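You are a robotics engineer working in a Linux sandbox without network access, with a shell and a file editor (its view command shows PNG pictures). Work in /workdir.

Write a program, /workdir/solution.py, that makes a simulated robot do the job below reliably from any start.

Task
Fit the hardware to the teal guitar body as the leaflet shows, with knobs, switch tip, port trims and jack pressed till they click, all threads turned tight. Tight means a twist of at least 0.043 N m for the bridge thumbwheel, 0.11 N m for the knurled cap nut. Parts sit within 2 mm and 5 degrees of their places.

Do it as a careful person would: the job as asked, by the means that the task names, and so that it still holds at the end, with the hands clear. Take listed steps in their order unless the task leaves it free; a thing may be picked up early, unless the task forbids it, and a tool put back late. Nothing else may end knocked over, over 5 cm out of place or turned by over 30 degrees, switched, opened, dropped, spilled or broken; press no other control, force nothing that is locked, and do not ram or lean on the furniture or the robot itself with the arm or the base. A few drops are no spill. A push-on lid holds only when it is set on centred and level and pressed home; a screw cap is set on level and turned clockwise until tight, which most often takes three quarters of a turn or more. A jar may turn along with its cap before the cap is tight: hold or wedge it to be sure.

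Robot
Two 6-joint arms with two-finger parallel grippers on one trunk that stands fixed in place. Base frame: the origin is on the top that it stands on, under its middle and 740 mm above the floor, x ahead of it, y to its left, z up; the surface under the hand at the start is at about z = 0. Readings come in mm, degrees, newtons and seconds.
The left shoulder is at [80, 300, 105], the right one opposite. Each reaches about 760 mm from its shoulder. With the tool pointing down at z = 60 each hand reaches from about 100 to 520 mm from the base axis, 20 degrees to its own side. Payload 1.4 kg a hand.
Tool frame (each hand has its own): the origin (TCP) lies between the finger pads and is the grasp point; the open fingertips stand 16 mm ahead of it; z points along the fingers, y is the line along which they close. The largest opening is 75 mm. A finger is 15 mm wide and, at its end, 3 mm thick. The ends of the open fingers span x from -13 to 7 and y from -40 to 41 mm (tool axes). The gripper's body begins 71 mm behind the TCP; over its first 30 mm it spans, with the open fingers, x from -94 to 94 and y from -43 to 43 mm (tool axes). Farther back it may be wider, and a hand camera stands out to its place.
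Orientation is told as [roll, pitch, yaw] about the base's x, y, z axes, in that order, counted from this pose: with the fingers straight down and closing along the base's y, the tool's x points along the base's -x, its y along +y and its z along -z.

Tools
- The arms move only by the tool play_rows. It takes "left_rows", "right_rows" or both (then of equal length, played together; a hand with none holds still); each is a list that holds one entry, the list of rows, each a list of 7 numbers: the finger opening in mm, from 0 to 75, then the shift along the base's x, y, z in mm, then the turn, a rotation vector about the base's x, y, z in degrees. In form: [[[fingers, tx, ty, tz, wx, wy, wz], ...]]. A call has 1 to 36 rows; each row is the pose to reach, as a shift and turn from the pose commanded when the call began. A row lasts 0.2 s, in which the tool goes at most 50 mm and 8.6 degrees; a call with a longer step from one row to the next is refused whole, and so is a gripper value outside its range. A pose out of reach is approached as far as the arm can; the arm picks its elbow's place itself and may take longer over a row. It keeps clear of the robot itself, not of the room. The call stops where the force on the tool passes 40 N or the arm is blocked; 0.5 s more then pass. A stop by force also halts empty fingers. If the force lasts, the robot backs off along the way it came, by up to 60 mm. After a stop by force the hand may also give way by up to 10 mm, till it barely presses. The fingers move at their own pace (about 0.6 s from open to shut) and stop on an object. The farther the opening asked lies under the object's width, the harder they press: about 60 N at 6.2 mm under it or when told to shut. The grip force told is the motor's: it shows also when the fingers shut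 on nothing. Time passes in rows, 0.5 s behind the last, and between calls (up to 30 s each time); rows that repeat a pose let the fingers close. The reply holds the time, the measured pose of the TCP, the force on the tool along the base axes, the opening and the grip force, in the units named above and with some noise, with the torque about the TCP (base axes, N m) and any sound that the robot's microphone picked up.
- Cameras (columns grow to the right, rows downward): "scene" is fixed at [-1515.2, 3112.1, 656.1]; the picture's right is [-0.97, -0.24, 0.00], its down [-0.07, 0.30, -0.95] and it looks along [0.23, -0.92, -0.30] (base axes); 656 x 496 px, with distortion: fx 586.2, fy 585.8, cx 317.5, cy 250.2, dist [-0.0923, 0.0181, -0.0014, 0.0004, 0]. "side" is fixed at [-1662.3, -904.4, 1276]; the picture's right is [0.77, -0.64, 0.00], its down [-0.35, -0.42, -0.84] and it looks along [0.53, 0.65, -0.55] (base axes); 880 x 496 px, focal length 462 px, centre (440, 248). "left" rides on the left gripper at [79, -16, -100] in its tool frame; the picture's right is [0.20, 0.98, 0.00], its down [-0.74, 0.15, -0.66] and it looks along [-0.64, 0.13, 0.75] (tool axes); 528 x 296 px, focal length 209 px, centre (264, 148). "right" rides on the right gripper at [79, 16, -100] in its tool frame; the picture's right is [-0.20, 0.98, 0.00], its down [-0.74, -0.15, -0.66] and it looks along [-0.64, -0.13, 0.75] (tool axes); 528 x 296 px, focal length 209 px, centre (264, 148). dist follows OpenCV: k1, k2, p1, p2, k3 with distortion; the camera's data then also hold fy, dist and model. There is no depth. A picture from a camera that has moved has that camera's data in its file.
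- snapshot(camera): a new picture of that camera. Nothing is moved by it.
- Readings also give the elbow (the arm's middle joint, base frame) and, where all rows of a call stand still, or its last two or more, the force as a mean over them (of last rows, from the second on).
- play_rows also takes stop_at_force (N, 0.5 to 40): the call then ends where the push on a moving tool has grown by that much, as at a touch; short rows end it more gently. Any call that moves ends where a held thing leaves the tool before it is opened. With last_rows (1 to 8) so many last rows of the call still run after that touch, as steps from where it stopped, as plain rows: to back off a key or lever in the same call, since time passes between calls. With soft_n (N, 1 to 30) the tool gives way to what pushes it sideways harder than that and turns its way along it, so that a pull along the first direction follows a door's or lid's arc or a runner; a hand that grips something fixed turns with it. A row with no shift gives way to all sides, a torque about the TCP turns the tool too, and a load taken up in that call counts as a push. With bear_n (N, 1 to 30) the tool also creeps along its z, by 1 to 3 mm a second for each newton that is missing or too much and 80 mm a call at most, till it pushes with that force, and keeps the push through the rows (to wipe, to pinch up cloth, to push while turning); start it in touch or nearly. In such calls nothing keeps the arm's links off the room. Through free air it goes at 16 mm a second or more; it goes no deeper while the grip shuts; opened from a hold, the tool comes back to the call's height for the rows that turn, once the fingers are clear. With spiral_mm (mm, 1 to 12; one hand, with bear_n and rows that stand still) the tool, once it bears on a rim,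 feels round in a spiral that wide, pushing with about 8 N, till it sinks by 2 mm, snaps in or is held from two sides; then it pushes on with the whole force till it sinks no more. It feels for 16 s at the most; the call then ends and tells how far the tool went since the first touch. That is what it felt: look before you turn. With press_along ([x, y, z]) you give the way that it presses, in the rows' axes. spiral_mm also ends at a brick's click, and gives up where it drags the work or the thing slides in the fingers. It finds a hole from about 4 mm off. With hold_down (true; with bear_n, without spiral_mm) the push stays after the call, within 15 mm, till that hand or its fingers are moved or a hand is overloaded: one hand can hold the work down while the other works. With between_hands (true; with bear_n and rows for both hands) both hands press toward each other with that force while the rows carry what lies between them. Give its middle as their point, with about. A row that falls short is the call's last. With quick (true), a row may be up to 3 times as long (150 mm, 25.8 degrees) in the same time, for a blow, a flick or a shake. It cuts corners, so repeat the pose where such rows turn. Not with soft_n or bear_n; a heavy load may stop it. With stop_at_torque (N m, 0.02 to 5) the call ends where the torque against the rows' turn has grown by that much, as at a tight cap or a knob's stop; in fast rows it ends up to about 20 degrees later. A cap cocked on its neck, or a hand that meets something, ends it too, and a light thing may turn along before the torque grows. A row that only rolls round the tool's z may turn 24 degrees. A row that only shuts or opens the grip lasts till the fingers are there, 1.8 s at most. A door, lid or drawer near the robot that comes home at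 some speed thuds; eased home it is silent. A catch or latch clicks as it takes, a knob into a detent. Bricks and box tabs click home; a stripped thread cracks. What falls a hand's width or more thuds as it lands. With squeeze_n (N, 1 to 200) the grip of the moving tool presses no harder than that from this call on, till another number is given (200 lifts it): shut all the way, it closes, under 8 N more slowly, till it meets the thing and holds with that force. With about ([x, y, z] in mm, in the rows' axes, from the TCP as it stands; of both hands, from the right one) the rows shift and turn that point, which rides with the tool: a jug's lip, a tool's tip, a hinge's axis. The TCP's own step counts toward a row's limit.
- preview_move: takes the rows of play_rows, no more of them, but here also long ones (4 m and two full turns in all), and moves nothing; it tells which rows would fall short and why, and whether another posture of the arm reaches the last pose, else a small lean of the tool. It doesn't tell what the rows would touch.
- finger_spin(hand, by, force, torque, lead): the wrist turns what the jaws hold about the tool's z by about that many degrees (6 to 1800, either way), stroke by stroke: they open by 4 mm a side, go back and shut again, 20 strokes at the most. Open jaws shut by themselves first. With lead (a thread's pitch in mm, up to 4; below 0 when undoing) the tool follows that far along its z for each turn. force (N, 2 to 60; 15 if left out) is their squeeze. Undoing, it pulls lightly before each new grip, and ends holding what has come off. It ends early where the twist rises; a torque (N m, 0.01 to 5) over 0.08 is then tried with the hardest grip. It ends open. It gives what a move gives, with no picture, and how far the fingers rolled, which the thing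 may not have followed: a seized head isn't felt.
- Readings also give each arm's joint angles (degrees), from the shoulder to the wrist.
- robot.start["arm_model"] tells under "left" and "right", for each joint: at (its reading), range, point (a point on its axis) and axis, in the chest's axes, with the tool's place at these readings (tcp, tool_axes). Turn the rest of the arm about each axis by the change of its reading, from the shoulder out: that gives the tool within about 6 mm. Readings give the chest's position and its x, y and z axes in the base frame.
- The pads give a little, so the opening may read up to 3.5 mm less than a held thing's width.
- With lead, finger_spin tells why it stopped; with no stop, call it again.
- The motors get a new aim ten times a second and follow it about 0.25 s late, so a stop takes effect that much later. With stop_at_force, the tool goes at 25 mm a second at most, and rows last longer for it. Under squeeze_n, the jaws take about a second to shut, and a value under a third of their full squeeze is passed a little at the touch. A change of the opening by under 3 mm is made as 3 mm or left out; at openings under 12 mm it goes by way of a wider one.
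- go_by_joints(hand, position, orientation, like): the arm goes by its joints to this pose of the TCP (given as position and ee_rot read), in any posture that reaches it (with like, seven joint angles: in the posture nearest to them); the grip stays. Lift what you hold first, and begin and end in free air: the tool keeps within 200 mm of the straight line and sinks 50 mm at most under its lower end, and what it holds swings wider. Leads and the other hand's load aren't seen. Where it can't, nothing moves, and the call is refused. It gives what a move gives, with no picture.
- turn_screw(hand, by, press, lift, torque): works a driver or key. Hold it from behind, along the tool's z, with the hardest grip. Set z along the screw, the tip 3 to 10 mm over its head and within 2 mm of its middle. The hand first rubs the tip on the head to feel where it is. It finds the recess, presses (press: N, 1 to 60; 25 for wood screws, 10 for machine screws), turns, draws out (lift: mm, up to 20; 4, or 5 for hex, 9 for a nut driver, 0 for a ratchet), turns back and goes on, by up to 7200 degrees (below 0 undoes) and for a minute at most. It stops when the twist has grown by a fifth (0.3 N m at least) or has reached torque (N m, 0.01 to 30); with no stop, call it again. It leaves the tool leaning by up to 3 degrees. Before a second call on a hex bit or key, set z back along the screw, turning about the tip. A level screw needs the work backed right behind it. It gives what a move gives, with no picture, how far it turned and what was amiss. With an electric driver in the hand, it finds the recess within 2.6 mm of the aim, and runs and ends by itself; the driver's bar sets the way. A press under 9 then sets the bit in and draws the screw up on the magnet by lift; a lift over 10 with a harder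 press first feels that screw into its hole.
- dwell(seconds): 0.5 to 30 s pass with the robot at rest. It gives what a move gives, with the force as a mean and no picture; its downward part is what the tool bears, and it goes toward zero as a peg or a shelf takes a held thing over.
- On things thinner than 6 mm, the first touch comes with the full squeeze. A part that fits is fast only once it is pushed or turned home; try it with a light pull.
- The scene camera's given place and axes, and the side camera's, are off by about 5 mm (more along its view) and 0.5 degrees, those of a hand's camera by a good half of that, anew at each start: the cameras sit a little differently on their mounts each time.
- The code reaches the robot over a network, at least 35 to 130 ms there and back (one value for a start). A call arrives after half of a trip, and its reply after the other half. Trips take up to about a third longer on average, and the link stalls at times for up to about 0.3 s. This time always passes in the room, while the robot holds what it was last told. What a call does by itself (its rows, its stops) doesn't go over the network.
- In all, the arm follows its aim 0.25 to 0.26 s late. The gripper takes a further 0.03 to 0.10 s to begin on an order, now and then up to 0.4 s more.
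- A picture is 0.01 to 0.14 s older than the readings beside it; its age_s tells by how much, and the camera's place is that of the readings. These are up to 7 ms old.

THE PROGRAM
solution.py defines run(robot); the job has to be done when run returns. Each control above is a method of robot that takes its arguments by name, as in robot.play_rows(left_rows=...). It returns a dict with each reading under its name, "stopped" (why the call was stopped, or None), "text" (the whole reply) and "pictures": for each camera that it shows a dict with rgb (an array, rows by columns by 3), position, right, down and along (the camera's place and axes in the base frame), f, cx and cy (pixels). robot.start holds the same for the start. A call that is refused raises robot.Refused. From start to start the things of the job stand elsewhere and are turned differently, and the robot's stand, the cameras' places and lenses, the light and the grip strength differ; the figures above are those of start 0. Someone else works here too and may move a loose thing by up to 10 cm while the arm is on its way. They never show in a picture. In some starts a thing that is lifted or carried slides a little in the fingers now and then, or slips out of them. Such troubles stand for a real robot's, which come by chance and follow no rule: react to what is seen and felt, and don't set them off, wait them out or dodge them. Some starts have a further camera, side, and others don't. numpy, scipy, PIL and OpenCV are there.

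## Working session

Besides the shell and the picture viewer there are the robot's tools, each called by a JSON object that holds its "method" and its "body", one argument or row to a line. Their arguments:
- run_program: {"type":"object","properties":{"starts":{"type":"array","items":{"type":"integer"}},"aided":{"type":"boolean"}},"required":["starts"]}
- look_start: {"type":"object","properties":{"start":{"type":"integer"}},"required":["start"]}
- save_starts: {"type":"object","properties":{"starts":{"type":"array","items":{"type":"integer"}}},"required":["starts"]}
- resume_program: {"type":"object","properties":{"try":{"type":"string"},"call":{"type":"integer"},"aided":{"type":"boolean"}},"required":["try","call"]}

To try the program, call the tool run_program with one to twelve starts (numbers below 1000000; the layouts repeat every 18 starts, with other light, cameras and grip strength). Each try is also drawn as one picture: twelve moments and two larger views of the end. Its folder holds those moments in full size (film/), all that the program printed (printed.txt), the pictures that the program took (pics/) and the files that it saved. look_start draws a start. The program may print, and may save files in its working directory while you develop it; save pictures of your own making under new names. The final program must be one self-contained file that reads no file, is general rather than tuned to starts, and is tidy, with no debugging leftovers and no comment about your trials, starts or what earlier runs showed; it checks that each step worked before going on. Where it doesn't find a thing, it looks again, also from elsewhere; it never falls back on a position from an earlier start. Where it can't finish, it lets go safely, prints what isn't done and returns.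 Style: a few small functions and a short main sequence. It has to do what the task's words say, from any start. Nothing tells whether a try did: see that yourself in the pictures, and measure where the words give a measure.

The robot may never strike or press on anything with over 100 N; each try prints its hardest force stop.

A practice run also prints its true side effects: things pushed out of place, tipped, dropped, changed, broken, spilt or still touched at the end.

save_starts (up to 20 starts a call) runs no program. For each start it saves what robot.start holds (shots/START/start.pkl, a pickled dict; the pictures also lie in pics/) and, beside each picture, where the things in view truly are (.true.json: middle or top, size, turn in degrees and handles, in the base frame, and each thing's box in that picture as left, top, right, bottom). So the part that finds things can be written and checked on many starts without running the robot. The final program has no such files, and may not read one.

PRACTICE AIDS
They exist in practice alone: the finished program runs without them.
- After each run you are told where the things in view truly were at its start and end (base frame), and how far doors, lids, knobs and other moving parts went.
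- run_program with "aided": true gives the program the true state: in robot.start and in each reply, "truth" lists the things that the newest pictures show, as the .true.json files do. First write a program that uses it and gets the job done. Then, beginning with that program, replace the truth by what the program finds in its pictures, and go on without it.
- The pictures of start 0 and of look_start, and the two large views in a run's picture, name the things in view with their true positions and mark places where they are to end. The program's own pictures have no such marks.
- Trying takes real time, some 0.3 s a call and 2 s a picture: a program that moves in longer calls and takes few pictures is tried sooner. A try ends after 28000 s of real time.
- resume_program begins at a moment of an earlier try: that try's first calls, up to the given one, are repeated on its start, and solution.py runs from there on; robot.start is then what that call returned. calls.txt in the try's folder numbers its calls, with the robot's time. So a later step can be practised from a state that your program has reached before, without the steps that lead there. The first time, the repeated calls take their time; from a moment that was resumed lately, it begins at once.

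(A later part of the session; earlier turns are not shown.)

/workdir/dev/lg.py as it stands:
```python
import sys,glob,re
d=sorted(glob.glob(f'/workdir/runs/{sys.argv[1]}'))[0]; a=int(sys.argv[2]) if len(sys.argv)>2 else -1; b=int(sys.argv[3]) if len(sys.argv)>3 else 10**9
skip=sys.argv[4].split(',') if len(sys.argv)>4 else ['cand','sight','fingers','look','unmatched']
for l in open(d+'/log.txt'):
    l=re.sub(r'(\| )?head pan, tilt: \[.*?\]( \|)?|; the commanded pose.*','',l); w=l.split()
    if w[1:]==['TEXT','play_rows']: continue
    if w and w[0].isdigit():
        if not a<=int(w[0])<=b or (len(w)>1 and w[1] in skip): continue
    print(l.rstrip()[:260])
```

```bash
cd /workdir; python3 dev/lg.py 026_start57 1210 1600 look,sight,cand,new,unmatched,judged,focus,load,fingers,gone,line,locate,STROKE,push | cut -c1-170 | head -70;  python3 dev/lg.py 026_start57 1222 1250 look,sight,cand,new,unmatched,judged,focus,load,fingers,gone,locate,STROKE | cut -c1-170
```

```text
1223 PROBE jack 2.44 [0.13 -0.04 -0.99] [-2.74 -3.27 23.4 -0.51 -0.15 -0.15] [0.30 1.00 2.30]
1231 TRY jack 0 [0.00 0.00] [0.55 -1.95 20.3 -1.02 0.05 0.22] 21.1 [-1.90 2.00 4.00]
1237 TRY jack 1 [-0.27 0.97] [-0.38 -0.60 20.4 -0.42 -0.01 -0.03] 21.1 [1.00 0.50 2.70]
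1247 TRY jack 2 [-0.15 1.17] [-0.06 -0.39 20.5 -0.48 -0.17 -0.12] 21.1 [-0.10 0.70 4.00]
1259 TRY jack 3 [-0.22 1.51] [0.91 -0.07 20.9 -0.97 -0.19 0.22] 21.1 [-0.40 1.10 3.70]
1268 TRY jack 4 [-0.52 1.80] [-0.88 -0.22 20.5 -0.50 -0.01 -0.09] 21.1 [1.20 1.60 0.40]
1277 TRY jack 5 [-0.40 1.91] [0.05 -1.28 20.3 -1.37 0.03 0.65] 21.1 [0.50 0.40 3.80]
1289 PROBE jack 0.33 [0.14 -0.03 -0.99] [-2.14 -3.30 21.3 -0.26 -0.59 0.25] [-0.10 0.60 3.20]
1297 TRY jack 6 [-0.47 2.00] [-0.54 -0.17 20.2 -0.86 0.36 -0.13] 21.0 [-0.90 -0.40 1.70]
1304 TRY jack 7 [-0.19 2.14] [-0.04 -1.33 19.9 -1.14 0.20 0.07] 21.0 [0.20 0.20 3.60]
1314 TRY jack 8 [-0.18 2.19] [-0.15 2.00 20.8 -0.43 -0.23 0.44] 21.0 [0.10 1.10 3.00]
1324 TRY jack 9 [-0.16 2.05] [-0.70 -0.34 20.1 -0.70 -0.13 0.00] 21.0 [0.20 0.60 2.60]
1333 TRY jack 10 [-0.09 2.09] [0.12 -0.91 20.3 -1.06 0.38 0.52] 21.0 [-0.50 0.20 3.60]
1340 TRY jack 11 [-0.10 2.13] [-0.48 -0.97 19.9 -0.95 0.06 0.19] 21.0 [0.10 0.20 3.40]
1352 PROBE jack 2.20 [0.12 -0.03 -0.99] [-3.35 -2.05 23.2 0.05 0.18 -0.05] [-1.60 -1.40 0.10]
1364 TRY jack 12 [-0.30 2.19] [-0.42 -0.01 18.1 -0.56 -0.02 0.04] 21.1 [0.00 -0.30 2.30]
1372 TRY jack 13 [-0.27 2.22] [-1.20 -0.04 18.4 -0.89 0.15 0.41] 21.1 [0.00 -2.00 0.70]
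1384 TRY jack 14 [-0.19 2.24] [-0.23 -0.78 17.8 -0.44 -0.08 0.17] 21.1 [0.10 -0.30 2.20]
1388 WIGGLE 3 18.0 17.6 [0.46 -1.88 17.6 -0.90 -0.08 -0.08]
1392 WIGGLE 5 18.5 17.8 [0.45 -1.05 17.8 -0.91 -0.20 0.40]
1401 TRY jack 15 [-0.17 2.26] [-1.01 -0.26 18.1 -0.68 0.03 -0.01] 21.1 [0.60 -0.30 1.90]
1413 TRY jack 16 [-0.11 2.28] [-0.22 -0.96 17.7 -0.39 0.27 0.16] 21.1 [-1.20 -0.60 2.10]
1417 WIGGLE 3 17.8 18.0 [-0.28 -0.24 18.0 -0.91 0.21 0.15]
1421 WIGGLE 5 18.4 17.8 [-0.38 -0.88 17.8 -0.64 0.33 0.15]
1434 TRY jack 17 [-0.09 2.29] [-0.10 -0.36 17.9 -0.55 0.02 0.13] 21.1 [-1.40 0.90 1.20]
1438 WIGGLE 3 18.0 17.9 [0.29 -0.51 17.9 -0.78 -0.18 -0.09]
1442 WIGGLE 5 18.1 17.9 [-0.05 -0.81 17.9 -0.82 0.19 0.29]
1442 PRINT Mishap: the jack did not go in.
1445 TEXT play_rows stopped in row 13 (right hand): the held thing left the tool
1450 PLAN jack right 192.0 False 0.00 0.00 [352.3 -67.9] 35
1458 at grasp [-0.03 0.27 -0.06 -0.02 0.01 0.04]
1459 gripped 20.3 22 [2.20 1.30 0.10]
1462 TEXT play_rows stopped in row 12 (right hand): the held thing left the tool
1462 PRINT Mishap: the right arm was stopped: stopped in row 12 (right hand): the held thing left the tool
1466 PLAN jack left 190.7 False 0.00 0.00 [201.8 93.0] 35
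1478 at grasp [0.38 0.69 -0.94 0.07 0.01 0.22]
1479 gripped 20.3 22 [-0.90 0.80 0.30]
1487 put down [347.8 -0.67 -0.68] 0.23 [-2.20 2.70 2.00]
1489 PLAN jack right 130.7 True 39.0 41.5 [360.6 6.76] 35
1498 at grasp [0.50 -0.47 0.56 -0.01 -0.19 -0.09]
1499 gripped 20.3 22 [0.20 0.20 0.30]
1512 PROBE jack 0.55 [0.14 -0.04 -0.99] [-2.48 -4.97 21.5 -0.92 -0.44 0.75] [-0.30 0.70 3.40]
1524 TRY jack 0 [0.00 0.00] [0.52 -1.10 20.5 -1.13 -0.09 0.29] 21.0 [-0.90 0.20 4.60]
1537 TRY jack 1 [-0.26 0.55] [-0.33 -0.37 18.3 -0.59 -0.02 -0.19] 21.0 [-0.70 -0.50 0.60]
1543 TRY jack 2 [-0.24 0.91] [1.02 0.39 21.1 -0.97 -0.28 0.10] 21.0 [0.30 0.50 3.80]
1551 TRY jack 3 [-0.52 0.87] [-0.72 -0.49 19.8 -0.23 0.14 0.12] 21.0 [1.30 -0.20 1.30]
1563 TRY jack 4 [-0.39 1.01] [-0.53 -0.42 17.7 -0.84 -0.04 0.05] 21.0 [-0.10 -1.20 0.20]
1569 WIGGLE 3 17.5 10.4 [-1.17 0.36 10.4 -0.39 -0.30 0.37]
1573 INSPECT jack 0.73 100 1.68 [-0.07 -0.22 1.51 0.26 -0.82 0.01]
1573 TAP jack right 0.00
1588 press 7 -0.72 [-0.23 0.76] [1.10 0.90 11.8] 0
1589 press 12 -1.05 [-0.61 0.79] [-1.00 -0.50 14.9] 0
1590 press 17 -1.64 [-1.13 0.65] [1.70 0.80 19.4] 0
1591 TEXT play_rows heard: snap
1591 press 22 -3.36 [-1.89 1.11] [0.10 -0.50 17.8] 1
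1594 INSPECT jack 0.89 95 -0.24 [-0.05 0.07 -0.46 -0.99 -0.59 -0.01]
1594 CHECKPOINT jack real 4151 cpu 138
1594 PLAN large port trim left 145.5 False 34.0 34.0 [569.7 13.5] 52
1222 push 1.50 left 7.90 lag 3.27 [0.30 1.00 2.30]
1223 PROBE jack 2.44 [0.13 -0.04 -0.99] [-2.74 -3.27 23.4 -0.51 -0.15 -0.15] [0.30 1.00 2.30]
1227 line [-0.27 -0.29 0.47 -0.01 -0.09 0.02]
1228 push 3.30 left 17.9 lag 0.61 [-0.50 -1.20 0.30]
1229 push 2.69 left 17.1 lag 2.52 [-1.70 0.30 2.40]
1230 push 1.50 left 16.7 lag 3.58 [-1.90 2.00 4.00]
1231 TRY jack 0 [0.00 0.00] [0.55 -1.95 20.3 -1.02 0.05 0.22] 21.1 [-1.90 2.00 4.00]
1234 line [0.01 0.23 1.56 0.09 -0.05 0.11]
1235 push 3.30 left 17.6 lag 1.42 [0.20 0.00 2.40]
1236 push 1.88 left 17.0 lag 2.70 [1.00 0.50 2.70]
1237 TRY jack 1 [-0.27 0.97] [-0.38 -0.60 20.4 -0.42 -0.01 -0.03] 21.1 [1.00 0.50 2.70]
1240 line [0.83 -0.10 0.11 0.06 -0.04 0.18]
1243 line [0.56 -0.16 -0.52 -0.06 -0.36 -0.33]
1245 push 3.30 left 17.9 lag -0.05 [-0.30 0.40 1.30]
1246 push 3.35 left 17.3 lag 2.73 [-0.10 0.70 4.00]
1247 TRY jack 2 [-0.15 1.17] [-0.06 -0.39 20.5 -0.48 -0.17 -0.12] 21.1 [-0.10 0.70 4.00]
```

```bash
cd /workdir; ls; wc -l src/*.py; cat build.py; ls dev
```

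```text
build.py
dev
pics
runs
shots
solution.py
src
src_v2
src_v3
src_v4
src_v5
src_v6
start0
tmp
   139 src/p1_geo.py
   210 src/p2_shapes.py
   252 src/p3_vision.py
   145 src/p4_gauge.py
   386 src/p5_scene.py
   285 src/p6_arm.py
   174 src/p7_cell.py
   247 src/p8a_plan.py
   538 src/p8b_skills.py
    37 src/p9_main.py
  2413 total
"""build.py final | dev [extra.py] [run:call]"""
import sys,glob,os
parts=sorted(glob.glob('/workdir/src/p*.py'))
src=''.join(open(f).read() for f in parts)
if sys.argv[1]=='final':
    src=''.join(l for l in src.splitlines(True) if not l.rstrip().endswith('# dev'))
else:
    res='RESUME_FILE, RESUME_CALL = None, 0\n'
    for a in sys.argv[2:]:
        if a.endswith('.py'): src+='\n\n'+open(a).read()
        else:
            r,c=a.split(':'); f=glob.glob(f'/workdir/runs/{r}*/ck{int(c):04d}.pkl')[0]
            import base64,zlib
            res='import base64, zlib\nRESUME_FILE, RESUME_CALL = zlib.decompress(base64.b85decode(%r)), %d\n'%(base64.b85encode(zlib.compress(open(f,'rb').read(),9)),int(c))
    src+='\n'+res+open('/workdir/dev/wrap.py').read()
compile(src,'solution.py','exec')
open('/workdir/solution.py','w').write(src); print(len(src.splitlines()),'lines',len(src),'bytes')
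ba0.py
ba1.py
ba2.py
ba3.py
bias.py
crops.py
drops.py
dry.py
e1.py
e2.py
e3.py
e4.py
e5.py
ed.py
env.py
ev.py
he.py
kin0.py
lab.py
layouts.py
lg.py
mc.py
p1_geo.py
p2_vision.py
p3_shapes.py
p4_gauge.py
plan18.py
pv.py
rp.py
rw.py
sfit.py
shapefit.py
slips.py
st.py
t1.py
t10.py
t11.py
t12.py
t13.py
t14.py
t15.py
t16.py
t17.py
t18.py
t19.py
t2.py
t20.py
t21.py
t22.py
t23.py
t24.py
t25.py
t26.py
t27.py
t28.py
t29.py
t3.py
t30.py
t31.py
t32.py
t33.py
t34.py
t35.py
t36.py
t37.py
t38.py
t39.py
t4.py
t40.py
t41.py
t42.py
t43.py
t44.py
t45.py
t46.py
t5.py
t50.py
t51.py
t52.py
t53.py
t54.py
t55.py
t56.py
t57.py
t58.py
t59.py
t6.py
t60.py
t61.py
t62.py
t63.py
t64.py
t65.py
t66.py
t67.py
t68.py
t69.py
t7.py
t70.py
t71.py
t72.py
t73.py
t74.py
t75.py
t8.py
t9.py
t_ba.py
t_ba2.py
t_body.py
t_cal.py
t_cal2.py
t_fing.py
t_fing2.py
t_fingers.py
t_parts0.py
t_parts1.py
t_parts2.py
t_parts3.py
t_parts4.py
t_parts5.py
tm.py
tr.py
util.py
v.py
wh.py
wrap.py
x1.py
x2.py
x3.py
x4.py
x5.py
x6.py
z.py
```

```bash
cd /workdir; cat src/p8b_skills.py
```

```text
# ------------------------------------------------------------------------------------ looking closely

def see_load(arm, view):
    """Learns from a picture how the part sits in the fingers; once that was felt, only a clear slip counts."""
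    model, frame = [(arm.load.kind.shape, arm.part)], arm.tool @ flat(z=10)
    firm = (0.01,) * 6 if arm.load.felt else (1.5, 0.4, 0.15, 0.3, 0.3, 0.5)
    match = fit(view, model, frame, firm, (3, 2, 1.5, 1.5))
    note('load', arm.load.felt, match.support, match.count, twist(inv(frame) @ match.move @ frame))  # dev
    slides = 0.3, [flat(z=-drop) for drop in (0, 4)]
    swings = 6, [frame @ pose(turn=(0, angle, 0)) @ inv(frame) for angle in (0, 8, -8)]
    for swing, starts in (slides, swings) if arm.load.kind.radius > 12 else (slides,):
        slip = max((fit(view, model, frame, (3, 0.4, 3, swing / 8, swing, swing / 8), (6, 4, 3, 2, 1.5), start)
                    for start in starts), key=lambda slip: slip.support)
        shown = norm(np.subtract(*[view.project(carry(found.move @ arm.part, arm.load.kind.points)) for found in (slip, match)]))
        if slip.support > max(1.15 * match.support + 0.04, 0.4) and shown.mean() > 1.2:
            note('SLIP', match.support, slip.support, twist(inv(frame) @ slip.move @ frame))  # dev
            match, arm.load.felt = slip, False
    if match.support > 0.3:
        arm.load.hold = inv(arm.tool) @ match.move @ arm.part


def locate(cell, view, thing):
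    """Finds how a mounted part lies in the play of its seat."""
    over = [other for other in cell.scene.group(thing.place) if other.kind is not BODY and other.pose[2, 3] > thing.pose[2, 3] + 1]
    match = fit(view.behind(model_of(over)), model_of([thing]), thing.pose, (0.7, 0.7, 0.01, 0.01, 0.01, 0.7), (3, 2, 1.5, 1.5))
    note('locate', thing.kind.name, match.support, match.count, step_to(thing.pose, match.move @ thing.pose))  # dev
    if match.support > 0.35 and match.count > 40:
        thing.offset = inv(thing.place.pose) @ match.move @ thing.pose


def focus(cell, arm, thing, point):
    """Looks closely at a thing; from then on the arm's poses near a point count from what the picture shows."""
    for again in (False, True):
        view = cell.look(arm)[0] if again else arm.view()
        own = cell.scene.without(view, thing.place)
        if arm.load:
            see_load(arm, view)
            own = own.behind([(arm.load.kind.shape, arm.part)])
        spread = (1.5, 1.5, 1, 0.2, 0.2, 0.3) if thing.rest is None else (3, 3, 0.4, 0.12, 0.12, 1)
        match = fit(own, model_of(cell.scene.group(thing.place)), flat(*point), spread, (5, 3, 2, 1.5))
        note('focus', match.support, match.count, step_to(flat(*point), match.move @ flat(*point)))  # dev
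        if match.support > 0.35:
            arm.correction = inv(match.move) @ arm.correction
            own.camera = view.camera = arm.camera
            dump(cell, arm, view)  # dev
            return own
    cell.scene.remove([thing] if thing.rest else [])
    raise Trouble(f'the {thing.kind.name} is not where it was')


# ------------------------------------------------------------------------------------ handling

SQUEEZE = 60


def approach(cell, arm, thing, stance, gap):
    """Brings the empty hand to just above a thing, and gives two views of it; stance is the tool's pose in the thing's frame."""
    def above(height):
        return arm.gauge.frames(arm.above(arm.gauge.joints_for(thing.pose @ stance), height))[-1, 0]

    arm.opening, planned = gap, thing.pose
    top = carry(planned, thing.kind.points)[:, 2].max() + 5 - carry(planned @ stance, finger_points(0))[:, 2].min()
    cell.travel(arm, arm.gauge.joints_for(above(top + 38))[0])
    view, seen = cell.look(arm)
    if thing.rest and not (thing.place in seen and thing in cell.scene.things):
        cell.scene.remove(cell.scene.group(thing.place))
        raise Trouble(f'the {thing.kind.name} is gone')
    if norm(step_to(planned, thing.pose)[:3]) > 14:
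        raise Trouble(f'the {thing.kind.name} was moved')
    if thing.rest and min(arm.clearances(cell.terrain(arm, thing), arm.gauge.joints_for(thing.pose @ stance), gap - 4)[:2]) < -2.5:
        raise Trouble(f'something is in the way of the {thing.kind.name}')
    arm.check(arm.reach(above(top)))
    close_view = focus(cell, arm, thing, thing.pose[:3, 3])
    arm.settle(above(top), 1.3)
    return view, close_view


def check_side_up(thing, views):
    """A fallen bar or pickup looks much the same either way up, but for the relief along its top."""
    kind, level, relief = thing.kind, thing.pose @ inv(thing.rest.pose), 0
    for view, x in product(views, (9.5, -9.5) if kind in (BLACK, SILVER) else (0,)):
        lines = grid((x - 2, x, x + 2), np.linspace(-0.68, 0.68, 60) * kind.radius, [kind.height - 1])
        pixels = view.project(carry(level, lines)).reshape(3, 60, 2)
        profile = np.where(view.shows(pixels).all(0), sample(view.colour, pixels)[..., 0].mean(0), np.nan)
        relief = np.nanmax([relief, *abs(profile[4:] - 2 * profile[2:-2] + profile[:-4])])
    note('RELIEF', thing.kind.name, tilt_of(thing.rest.pose), relief)  # dev
    right, wrong = [UPRIGHTS[kind], FLIPPED[kind]][::1 if relief > 0.2 else -1]
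    if thing.rest is wrong:
        thing.offset, thing.rest, thing.upset = inv(thing.place.pose) @ level @ right.pose, right, True
        raise Trouble(f'the {kind.name} lies the other way up')


def grasp(arm, kind, width):
    arm.grip(0, squeeze_n=SQUEEZE)
    note('gripped', arm.gap, width, arm.force)  # dev
    if not width - 4 < arm.gap < width + 1.5:
        raise Trouble(f'the fingers did not close well on the {kind.name}')


def pick(cell, plan):
    arm, thing, stance, load = plan.arm, plan.thing, plan.stance, plan.load
    views = approach(cell, arm, thing, stance, plan.gap)
    if thing.kind in cell.fallen and thing.kind in FLIPPED:
        check_side_up(thing, views)
    arm.check(arm.reach(thing.pose @ stance, 5))
    arm.settle(thing.pose @ stance, 1, 2)
    note('at grasp', step_to(arm.tool, thing.pose @ stance))  # dev
    hold = inv(arm.tool) @ thing.pose @ stance @ load.hold
    hold[1, 3] = load.hold[1, 3]
    cell.scene.remove([thing])
    grasp(arm, thing.kind, load.width)
    cell.scene.take(thing)
    arm.load = Load(load.rest, hold, load.width)
    arm.lift(45)


def release(arm, by=9):
    load, arm.load = arm.load, None
    arm.grip(opened(load.width, by), squeeze_n=200)


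def put_down(cell, arm, target):
    """Puts the held part on the bench; where it is not to lie level there, it is let topple and the hand draws back."""
    rest, tool = arm.load.rest, target @ inv(arm.load.hold)
    cell.travel(arm, arm.above(arm.gauge.joints_for(tool), 40))
    see_load(arm, cell.look(arm)[0])
    if tilt_of(target @ inv(rest.pose)) < 12:
        arm.check(arm.reach(flat(z=4) @ target @ inv(arm.load.hold)))
        arm.rise(arm.push(14) - 1)
        level = arm.part @ inv(rest.pose)
        cell.scene.things += things_at(rest, flat(*level[:2, 3], 0, yaw_of(level)))
        release(arm)
    else:
        arm.check(arm.reach(flat(z=2) @ tool, 8))
        release(arm, 75)
        with suppress(Trouble):
            arm.reach(flat(z=8) @ tool @ flat(z=-45), 8)
    note('put down', target[:3, 3], tilt_of(target), arm.force)  # dev
    arm.lift(50)


def free_hand(cell, arm):
    """After a mishap: puts aside what the hand still holds, and takes it up and away."""
    if arm.load and arm.gap < arm.load.width - 4:
        arm.load = None
    elif not arm.load and arm.opening == 0 and arm.gap > 3:
        arm.grip(opened(arm.gap, 9), squeeze_n=200)
    for _ in range(3):
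        with suppress(Trouble):
            if arm not in cell.parked and min(arm.clearances(cell.terrain(arm), arm.joints, arm.gap)[:2]) < 25:
                arm.lift(35)
            if arm.load:
                put_down(cell, arm, plan_aside(cell, arm))
            return
    if arm.load:
        release(arm)


def recover(cell, trouble):
    """Frees the hands after a mishap, and notes a part that has slipped out."""
    print(f'Mishap: {trouble}.')
    for arm in cell.arms:
        load = arm.load
        free_hand(cell, arm)
        if load and cell.scene.lacking(load.kind):
            cell.fallen.add(load.kind)


def shove(cell, thing):
    """Pushes a part that the fingers cannot get around into the open."""
    arm, tool, shift = plan_shove(cell, thing)
    stance = inv(thing.pose) @ tool
    approach(cell, arm, thing, stance, 0)
    arm.check(arm.reach(thing.pose @ stance, 5))
    cell.scene.remove([thing])
    for share in (1, 0.9):
        arm.check(arm.reach(pose(share * shift) @ thing.pose @ stance, 5))
    arm.lift(50)


def sweep_out(cell, arm, thing, target):
    """Slides the held ring in beside a thing, sweeps that along with it and puts the ring aside."""
    def tool_at(along, inward):
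        return pose(thing.pose[:3, 3] + along * push + inward * run_up) @ offset @ inv(arm.load.hold)

    offset, signs = pose(-thing.pose[:3, 3]) @ target, np.sign(carry(inv(target), thing.pose[:3, 3]))
    push, run_up = SWEEP * signs[0] * target[:3, 0], RUN_UP * signs[1] * target[:3, 1]
    cell.travel(arm, arm.above(arm.gauge.joints_for(tool_at(0, 0)), 30))
    cell.look(arm)
    for height in (10, 0):
        focus(cell, arm, thing, thing.pose[:3, 3])
        arm.check(arm.reach(flat(z=height) @ tool_at(0, 0)))
    note('SWEEP', step_to(tool_at(0, 0), arm.tool), push)  # dev
    cell.scene.remove([thing])
    cell.scene.things += things_at(thing.rest, pose(0.95 * push) @ thing.pose)
    for along, inward in ((0, 1), (1, 1), (0.93, 0)):
        arm.check(arm.reach(tool_at(along, inward), 6))
    arm.lift(45)
    cell.look(arm)
    put_down(cell, arm, plan_aside(cell, arm))


def gather(cell):
    """Sweeps out the small parts that lie where no hand can go, while there still is a loose ring to do that with."""
    for _ in range(6):
        stranded = [thing for kind in (KNOB, SMALL_TRIM) for thing in cell.scene.loose(kind) if cost_to_take(cell, thing) >= NO_WAY]
        if not stranded:
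            return
        try:
            cell.search(RING, cell.body.pose)
            plan = plan_sweep(cell, stranded[0])
            note('PLAN', 'pickup ring', plan.arm.name, plan.cost, plan.direct, 180 - tilt_of(plan.target @ inv(plan.load.hold)), plan.thing.pose[:2, 3], plan.target[:3, 3])  # dev
            pick(cell, plan)
            if plan.direct:
                sweep_out(cell, plan.arm, stranded[0], plan.target)
            else:
                put_down(cell, plan.arm, plan.target)
        except Trouble as trouble:
            recover(cell, trouble)
            cell.look_around(stranded[0].pose, 130)


def inspect(cell, arm, thing):
    """Looks at a mounted part from where the hand is; tells whether it shows, and is down in its seat."""
    view = focus(cell, arm, cell.body, thing.pose[:3, 3])
    match = fit(view, model_of([thing]), thing.pose, (0.5, 0.5, 4, 4, 4, 0.7), (7, 5, 3, 2, 1.5))
    high = np.max(carry(match.move @ thing.pose, thing.kind.points)[:, 2] - carry(thing.pose, thing.kind.points)[:, 2])
    note('INSPECT', thing.kind.name, match.support, match.count, high, step_to(thing.pose, match.move @ thing.pose))  # dev
    if high < 2.5:
        locate(cell, view, thing)
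    return match.support > 0.3 and high < 3.5


def tap(cell, thing, most):
    """Presses on a mounted part with the shut fingers; gives the arm."""
    top = thing.pose @ flat(z=thing.kind.height)
    arm, tool = plan_tap(cell, top)
    stance = inv(thing.pose) @ flat(z=8) @ tool
    note('TAP', thing.kind.name, arm.name, 180 - tilt_of(tool))  # dev
    approach(cell, arm, thing, stance, 0)
    arm.settle(flat(z=3) @ thing.pose @ stance, 0.8, 2)
    arm.rise(arm.push(16) - 1)
    arm.press(top[:3, 3], most)
    arm.lift(30)
    return arm


# ------------------------------------------------------------------------------------ fitting

@dataclass(eq=False)
class Seat:
    """Where a part goes on its host, and by which sort of fitting.

    In mm above that, it meets the host at entry, is surely in below inside, and is let go at release.
    """
    kind: Kind
    host: 'Seat'
    offset: np.ndarray
    entry: float
    inside: float
    fitting: type
    release: float = 0


class Fitting:
    """The work on a part that only has to rest in its seat; offset is the seat as that part has to be turned."""

    def __init__(self, cell, arm, seat, host, offset):
        self.cell, self.arm, self.seat, self.host, self.offset = cell, arm, seat, host, offset
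        self.rim, self.lag, self.tries, self.thing = seat.entry, 0, iter(range(18)), None
        self.clicks = cell.clicks

    @property
    def goal(self):
        return self.host.pose @ self.offset

    @property
    def height(self):
        return self.arm.part[2, 3] - self.goal[2, 3]

    @property
    def to_go(self):
        """The height of the part above its seat, counted from where the rim was felt."""
        return self.height - self.rim + self.seat.entry

    @property
    def clicked(self):
        return self.cell.clicks > self.clicks

    def tool_at(self, shift):
        return pose(shift) @ self.goal @ inv(self.arm.load.hold)

    def focus(self):
        view = focus(self.cell, self.arm, self.host, self.goal[:3, 3])
        if self.host.kind is not BODY:
            locate(self.cell, view, self.host)

    def arrive(self):
        arm = self.arm
        self.cell.travel(arm, arm.above(arm.gauge.joints_for(self.tool_at((0, 0, self.seat.entry))), 30))
        self.cell.look(arm)
        self.focus()

    def lower(self, aside, start, floor):
        """Lines the part up at a height, by pictures, and lowers it lightly till it is held up."""
        for _ in range(2):
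            self.arm.settle(self.tool_at((*aside, start)), 0.6, 2)
            self.focus()
            miss = step_to(self.arm.tool, self.tool_at((*aside, start)))
            note('line', miss)  # dev
            if norm(miss * (1, 1, 0.2, 0.5, 0.5, 0.7)) < 0.45:
                break
        else:
            self.arm.settle(self.tool_at((*aside, start)), 0.45, 1)
        self.lag = self.arm.push(self.height - floor)
        self.focus()

    def ease(self, height):
        """Takes the command back to this height above where the part is."""
        self.arm.rise(self.lag + height)
        self.lag = max(-height, 0)

    def feel_rim(self):
        """Rests the part beside its seat: the rim's height shows how far from the camera the part is."""
        arm, kind = self.arm, self.seat.kind
        across = (arm.tool[:2, 1] if kind.turns == ROUND else self.goal[:2, 0])
        self.lower(across / norm(across) * min(4.3, 0.62 * kind.points[:, 0].max()), self.seat.entry + 6, self.seat.entry - 6)
        error, ray = self.height - self.seat.entry, arm.part[:3, 3] - arm.camera[:3, 3]
        ray /= norm(ray)
        note('PROBE', kind.name, error, ray, step_to(self.goal, arm.part), arm.force)  # dev
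        if abs(error) < 5:
            arm.load.hold = inv(arm.tool) @ pose(-error * ray * ray[2] / (ray[2] ** 2 + 0.035)) @ arm.part
            self.rim = self.height
        arm.load.felt = True
        self.ease(self.seat.entry + 3 - self.height)

    def wiggle(self, size):
        """Rocks a part that hangs halfway in, under a light push, so that it slides off what holds it up."""
        self.ease(-1.8)
        before, phase = self.height, np.linspace(0, 2 * np.pi, 31)[1:]
        sway = size * np.c_[np.sin(5 * phase), np.sin(2 * phase), np.zeros(30)] @ self.goal[:3, :3].T
        self.arm.check(self.arm.play(np.c_[sway, np.zeros((30, 2)), 0.3 * size * np.sin(3 * phase)]))
        self.lag = self.arm.push(self.height - self.seat.release + 3, self.lag + self.height - before)
        self.focus()
        note('WIGGLE', size, before, self.height, step_to(self.goal, self.arm.part))  # dev

    def next_aim(self, misses):
        """Where the seat most likely is after the aims and tool poses that missed it, less how the hand strays."""
        spots = raised_to(grid(*[np.linspace(-3, 3, 25)] * 2), 0)
        chances, stray = (1 + norm(spots / (0.6, 0.9, 1)) ** 2) ** -2.5, np.zeros(2)
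        spots = carry(flat(yaw=yaw_of(self.arm.camera)), spots)[:, :2]
        for aim, tool in misses:
            landed = step_to(self.goal, self.goal @ tool @ self.arm.load.hold)[:2]
            chances *= 1 - 0.8 * np.exp(-(norm(spots - landed) / 0.7) ** 2)
            stray += (landed - aim).clip(-2, 2) / (len(misses) + 1)
        return spots[cv2.GaussianBlur(chances.reshape(25, 25), (0, 0), 1.6).argmax()] - stray

    def insert(self):
        """Feels the part into its seat: where it is held up, it is lifted and tried a little beside."""
        arm, seat, misses = self.arm, self.seat, []
        for count in self.tries:
            if count:
                self.ease(self.rim + 3 - self.height)
            if count % 6 == 0 or not arm.load.felt:
                misses *= arm.load.felt
                self.feel_rim()
            aim = self.next_aim(misses)
            self.lower(aim, self.rim + 3, seat.release - 3)
            misses.append((aim, inv(self.goal) @ arm.tool))
            note('TRY', seat.kind.name, count, aim, step_to(self.goal, arm.part), self.rim, arm.force)  # dev
            for size in (3, 5):
                if seat.inside <= self.to_go < seat.entry - 3 and not self.clicked:
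                    self.wiggle(size)
            if self.to_go < seat.inside or self.clicked:
                return
        raise Trouble(f'the {seat.kind.name} did not go in')

    def set_in(self):
        self.insert()
        self.ease(-1)

    def mount(self):
        """Notes the part as a thing on the body."""
        kind = self.seat.kind
        self.thing = Thing(kind, self.host.place, inv(self.host.place.pose) @ self.goal, None, seated(kind, self.goal))
        self.cell.scene.things.append(self.thing)
        self.cell.fitted[self.seat] = self

    def let_go(self):
        release(self.arm)
        self.mount()
        self.arm.lift(32)

    def secure(self):
        """Makes sure of the part once it is let go; tells whether that is confirmed."""
        if inspect(self.cell, self.arm, self.thing):
            return True
        self.cell.look_at(self.arm, near(self.thing.pose, 50))
        if not inspect(self.cell, self.arm, self.thing):
            self.arm = tap(self.cell, self.thing, 10)
        return inspect(self.cell, self.arm, self.thing)


class PushFit(Fitting):
    """A part that clicks home: it is pressed in the grip where the fingers have room for that, else with their tips."""

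    def set_in(self):
        super().set_in()
        while not (self.seat.release or self.clicked):
            self.arm.press(self.arm.part[:3, 3], 22)
            self.lag = 0
            self.focus()
            note('PRESSED', self.to_go, self.clicked)  # dev
            if self.clicked or self.to_go < 3.5:
                break
            super().set_in()

    def secure(self):
        for most in (27, 32):
            inspect(self.cell, self.arm, self.thing)
            if self.clicked:
                return True
            self.arm = tap(self.cell, self.thing, most)
        return inspect(self.cell, self.arm, self.thing) or self.clicked


class Thread(Fitting):
    """A nut: so many turns take it down its thread of 1 mm pitch, and it is ended with this twist."""
    NUTS = {NUT: (6.2, 0.155), WHEEL: (3, 0.1)}
    turned = 0

    def set_in(self):
        """Sets the nut on and gives it a first turn, as far as the arm has room."""
        self.insert()
        self.ease(-2)
        arm, axis = self.arm, flat(*self.goal[:3, 3])
        tools = np.array([axis @ flat(yaw=-angle) @ inv(axis) @ arm.tool for angle in range(0, 121, STRIDE)])
        joints = arm.gauge.joints_for(inv(arm.correction) @ tools)
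        fingers, palm, _ = arm.clearances(self.cell.terrain(arm), joints, arm.load.width + 9, loaded=False)
        count = np.argmin(np.r_[(arm.gauge.room(joints) > 4) & (fingers > -1.5) & (palm > 5), False])
        if count > 2:
            arm.check(arm.pass_through(tools[1:count]))
            self.turned = (count - 1) * STRIDE / 360

    def secure(self):
        """Turns the nut down, stroke by stroke, till it resists twice in a row."""
        cell, thing, (turns, torque) = self.cell, self.thing, self.NUTS[self.seat.kind]
        arm, tools = plan_stroke(cell, thing)
        note('RANGE', arm.name, self.turned * 360, len(tools) * STRIDE, 180 - tilt_of(tools[0]))  # dev
        tools, width, reached, tight = inv(thing.pose) @ tools, thing.kind.grips[0].width, 0, 0
        approach(cell, arm, thing, flat(z=turns) @ tools[0], opened(width, 9))
        for _ in range(int(2 * turns * 360 / STRIDE / len(tools)) + 4):
            stroke = flat(z=max(turns - self.turned, 0)) @ thing.pose @ tools
            if reached > 1:
                arm.check(arm.pass_through(flat(z=3) @ stroke[reached - 1::-1]))
            arm.settle(stroke[0], 0.9, 3)
            grasp(arm, thing.kind, width)
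            free = arm.moment[2]
            stopped = arm.pass_through(stroke[1:], stop_at_torque=torque)['stopped']
            reached = np.argmin(norm(twist(inv(stroke) @ arm.tool)))
            self.turned += reached * STRIDE / 360
            tight = (tight + 1) * (self.turned > 0.7 * turns and bool(stopped or arm.moment[2] - free > torque))
            note('STROKE', self.turned * 360, free, arm.moment[2], arm.gap, arm.force, stopped, tight)  # dev
            arm.grip(opened(width, 9))
            if tight == 2:
                break
        arm.lift(32)
        inspect(cell, arm, thing)
        return tight == 2


def adopt(cell, seat, host):
    """Mounts a part that has fallen into its seat; tells whether there is one."""
    for thing in cell.scene.loose(seat.kind):
        miss = step_to(host.pose @ seat.offset, thing.pose)
        if norm(miss[:2]) < 3 and abs(miss[2]) < seat.inside + 2 and tilt_of(thing.pose) < 5:
            cell.scene.remove([thing])
            seat.fitting(cell, min(cell.arms, key=lambda arm: arm in cell.parked), seat, host, seat.offset).mount()
    return seat in cell.fitted


def plan_fetch(cell, seat, host):
    """The next move of a part for a seat; an upset one goes first."""
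    goals, loose = turned(flat(z=seat.release) @ host.pose @ seat.offset, seat.kind.turns), cell.scene.loose(seat.kind)
    plans = [plan_righting(cell, thing) for thing in loose if thing.upset] or [
        plan_move(cell, [thing for thing in loose if thing.rest is rest], goals, seat.entry - seat.release + 16)
        for rest in dict.fromkeys(thing.rest for thing in loose)]
    plan = min(plans, key=lambda plan: plan.cost)
    note('PLAN', seat.kind.name, plan.arm.name, plan.cost, plan.direct, 180 - tilt_of(plan.thing.pose @ plan.stance), 180 - tilt_of(plan.target @ inv(plan.load.hold)), plan.thing.pose[:3, 3], plan.gap, tilt_of(plan.thing.pose), tilt_of(plan.target))  # dev
    return plan


def carry_out(cell, plan, seat, host):
    """Makes a planned move; gives the pose near which the part then is."""
    if plan.cost >= NO_WAY:
        cell.look_around(plan.thing.pose, 130)
        if plan.thing in cell.scene.things and cost_to_take(cell, plan.thing) >= NO_WAY:
            shove(cell, plan.thing)
        return plan.thing.pose
    pick(cell, plan)
    if plan.direct:
        fitting = seat.fitting(cell, plan.arm, seat, host, flat(z=-seat.release) @ inv(host.pose) @ plan.target)
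        fitting.arrive()
        fitting.set_in()
        fitting.let_go()
    else:
        put_down(cell, plan.arm, plan.target)
    return plan.target


def bring(cell, seat):
    """Brings a part to its seat, trying again after a mishap."""
    host, last, patience = cell.fitted[seat.host].thing if seat.host else cell.body, cell.body.pose, 16
    while seat not in cell.fitted:
        if patience <= 0:
            raise Trouble(f'the {seat.kind.name} could not be fitted')
        cell.search(seat.kind, last, [inv(cell.body.pose) @ host.pose @ seat.offset])
        if not adopt(cell, seat, host):
            plan = plan_fetch(cell, seat, host)
            patience -= 1 if plan.cost < NO_WAY else 3
            try:
                last = carry_out(cell, plan, seat, host)
            except Trouble as trouble:
                last = plan.arm.tool
                recover(cell, trouble)


def fit_part(cell, seat):
    """Fits a part; tells whether it is confirmed to be fast."""
    bring(cell, seat)
    for _ in range(3):
        try:
            return cell.fitted[seat].secure()
        except Trouble as trouble:
            recover(cell, trouble)
    return False
```

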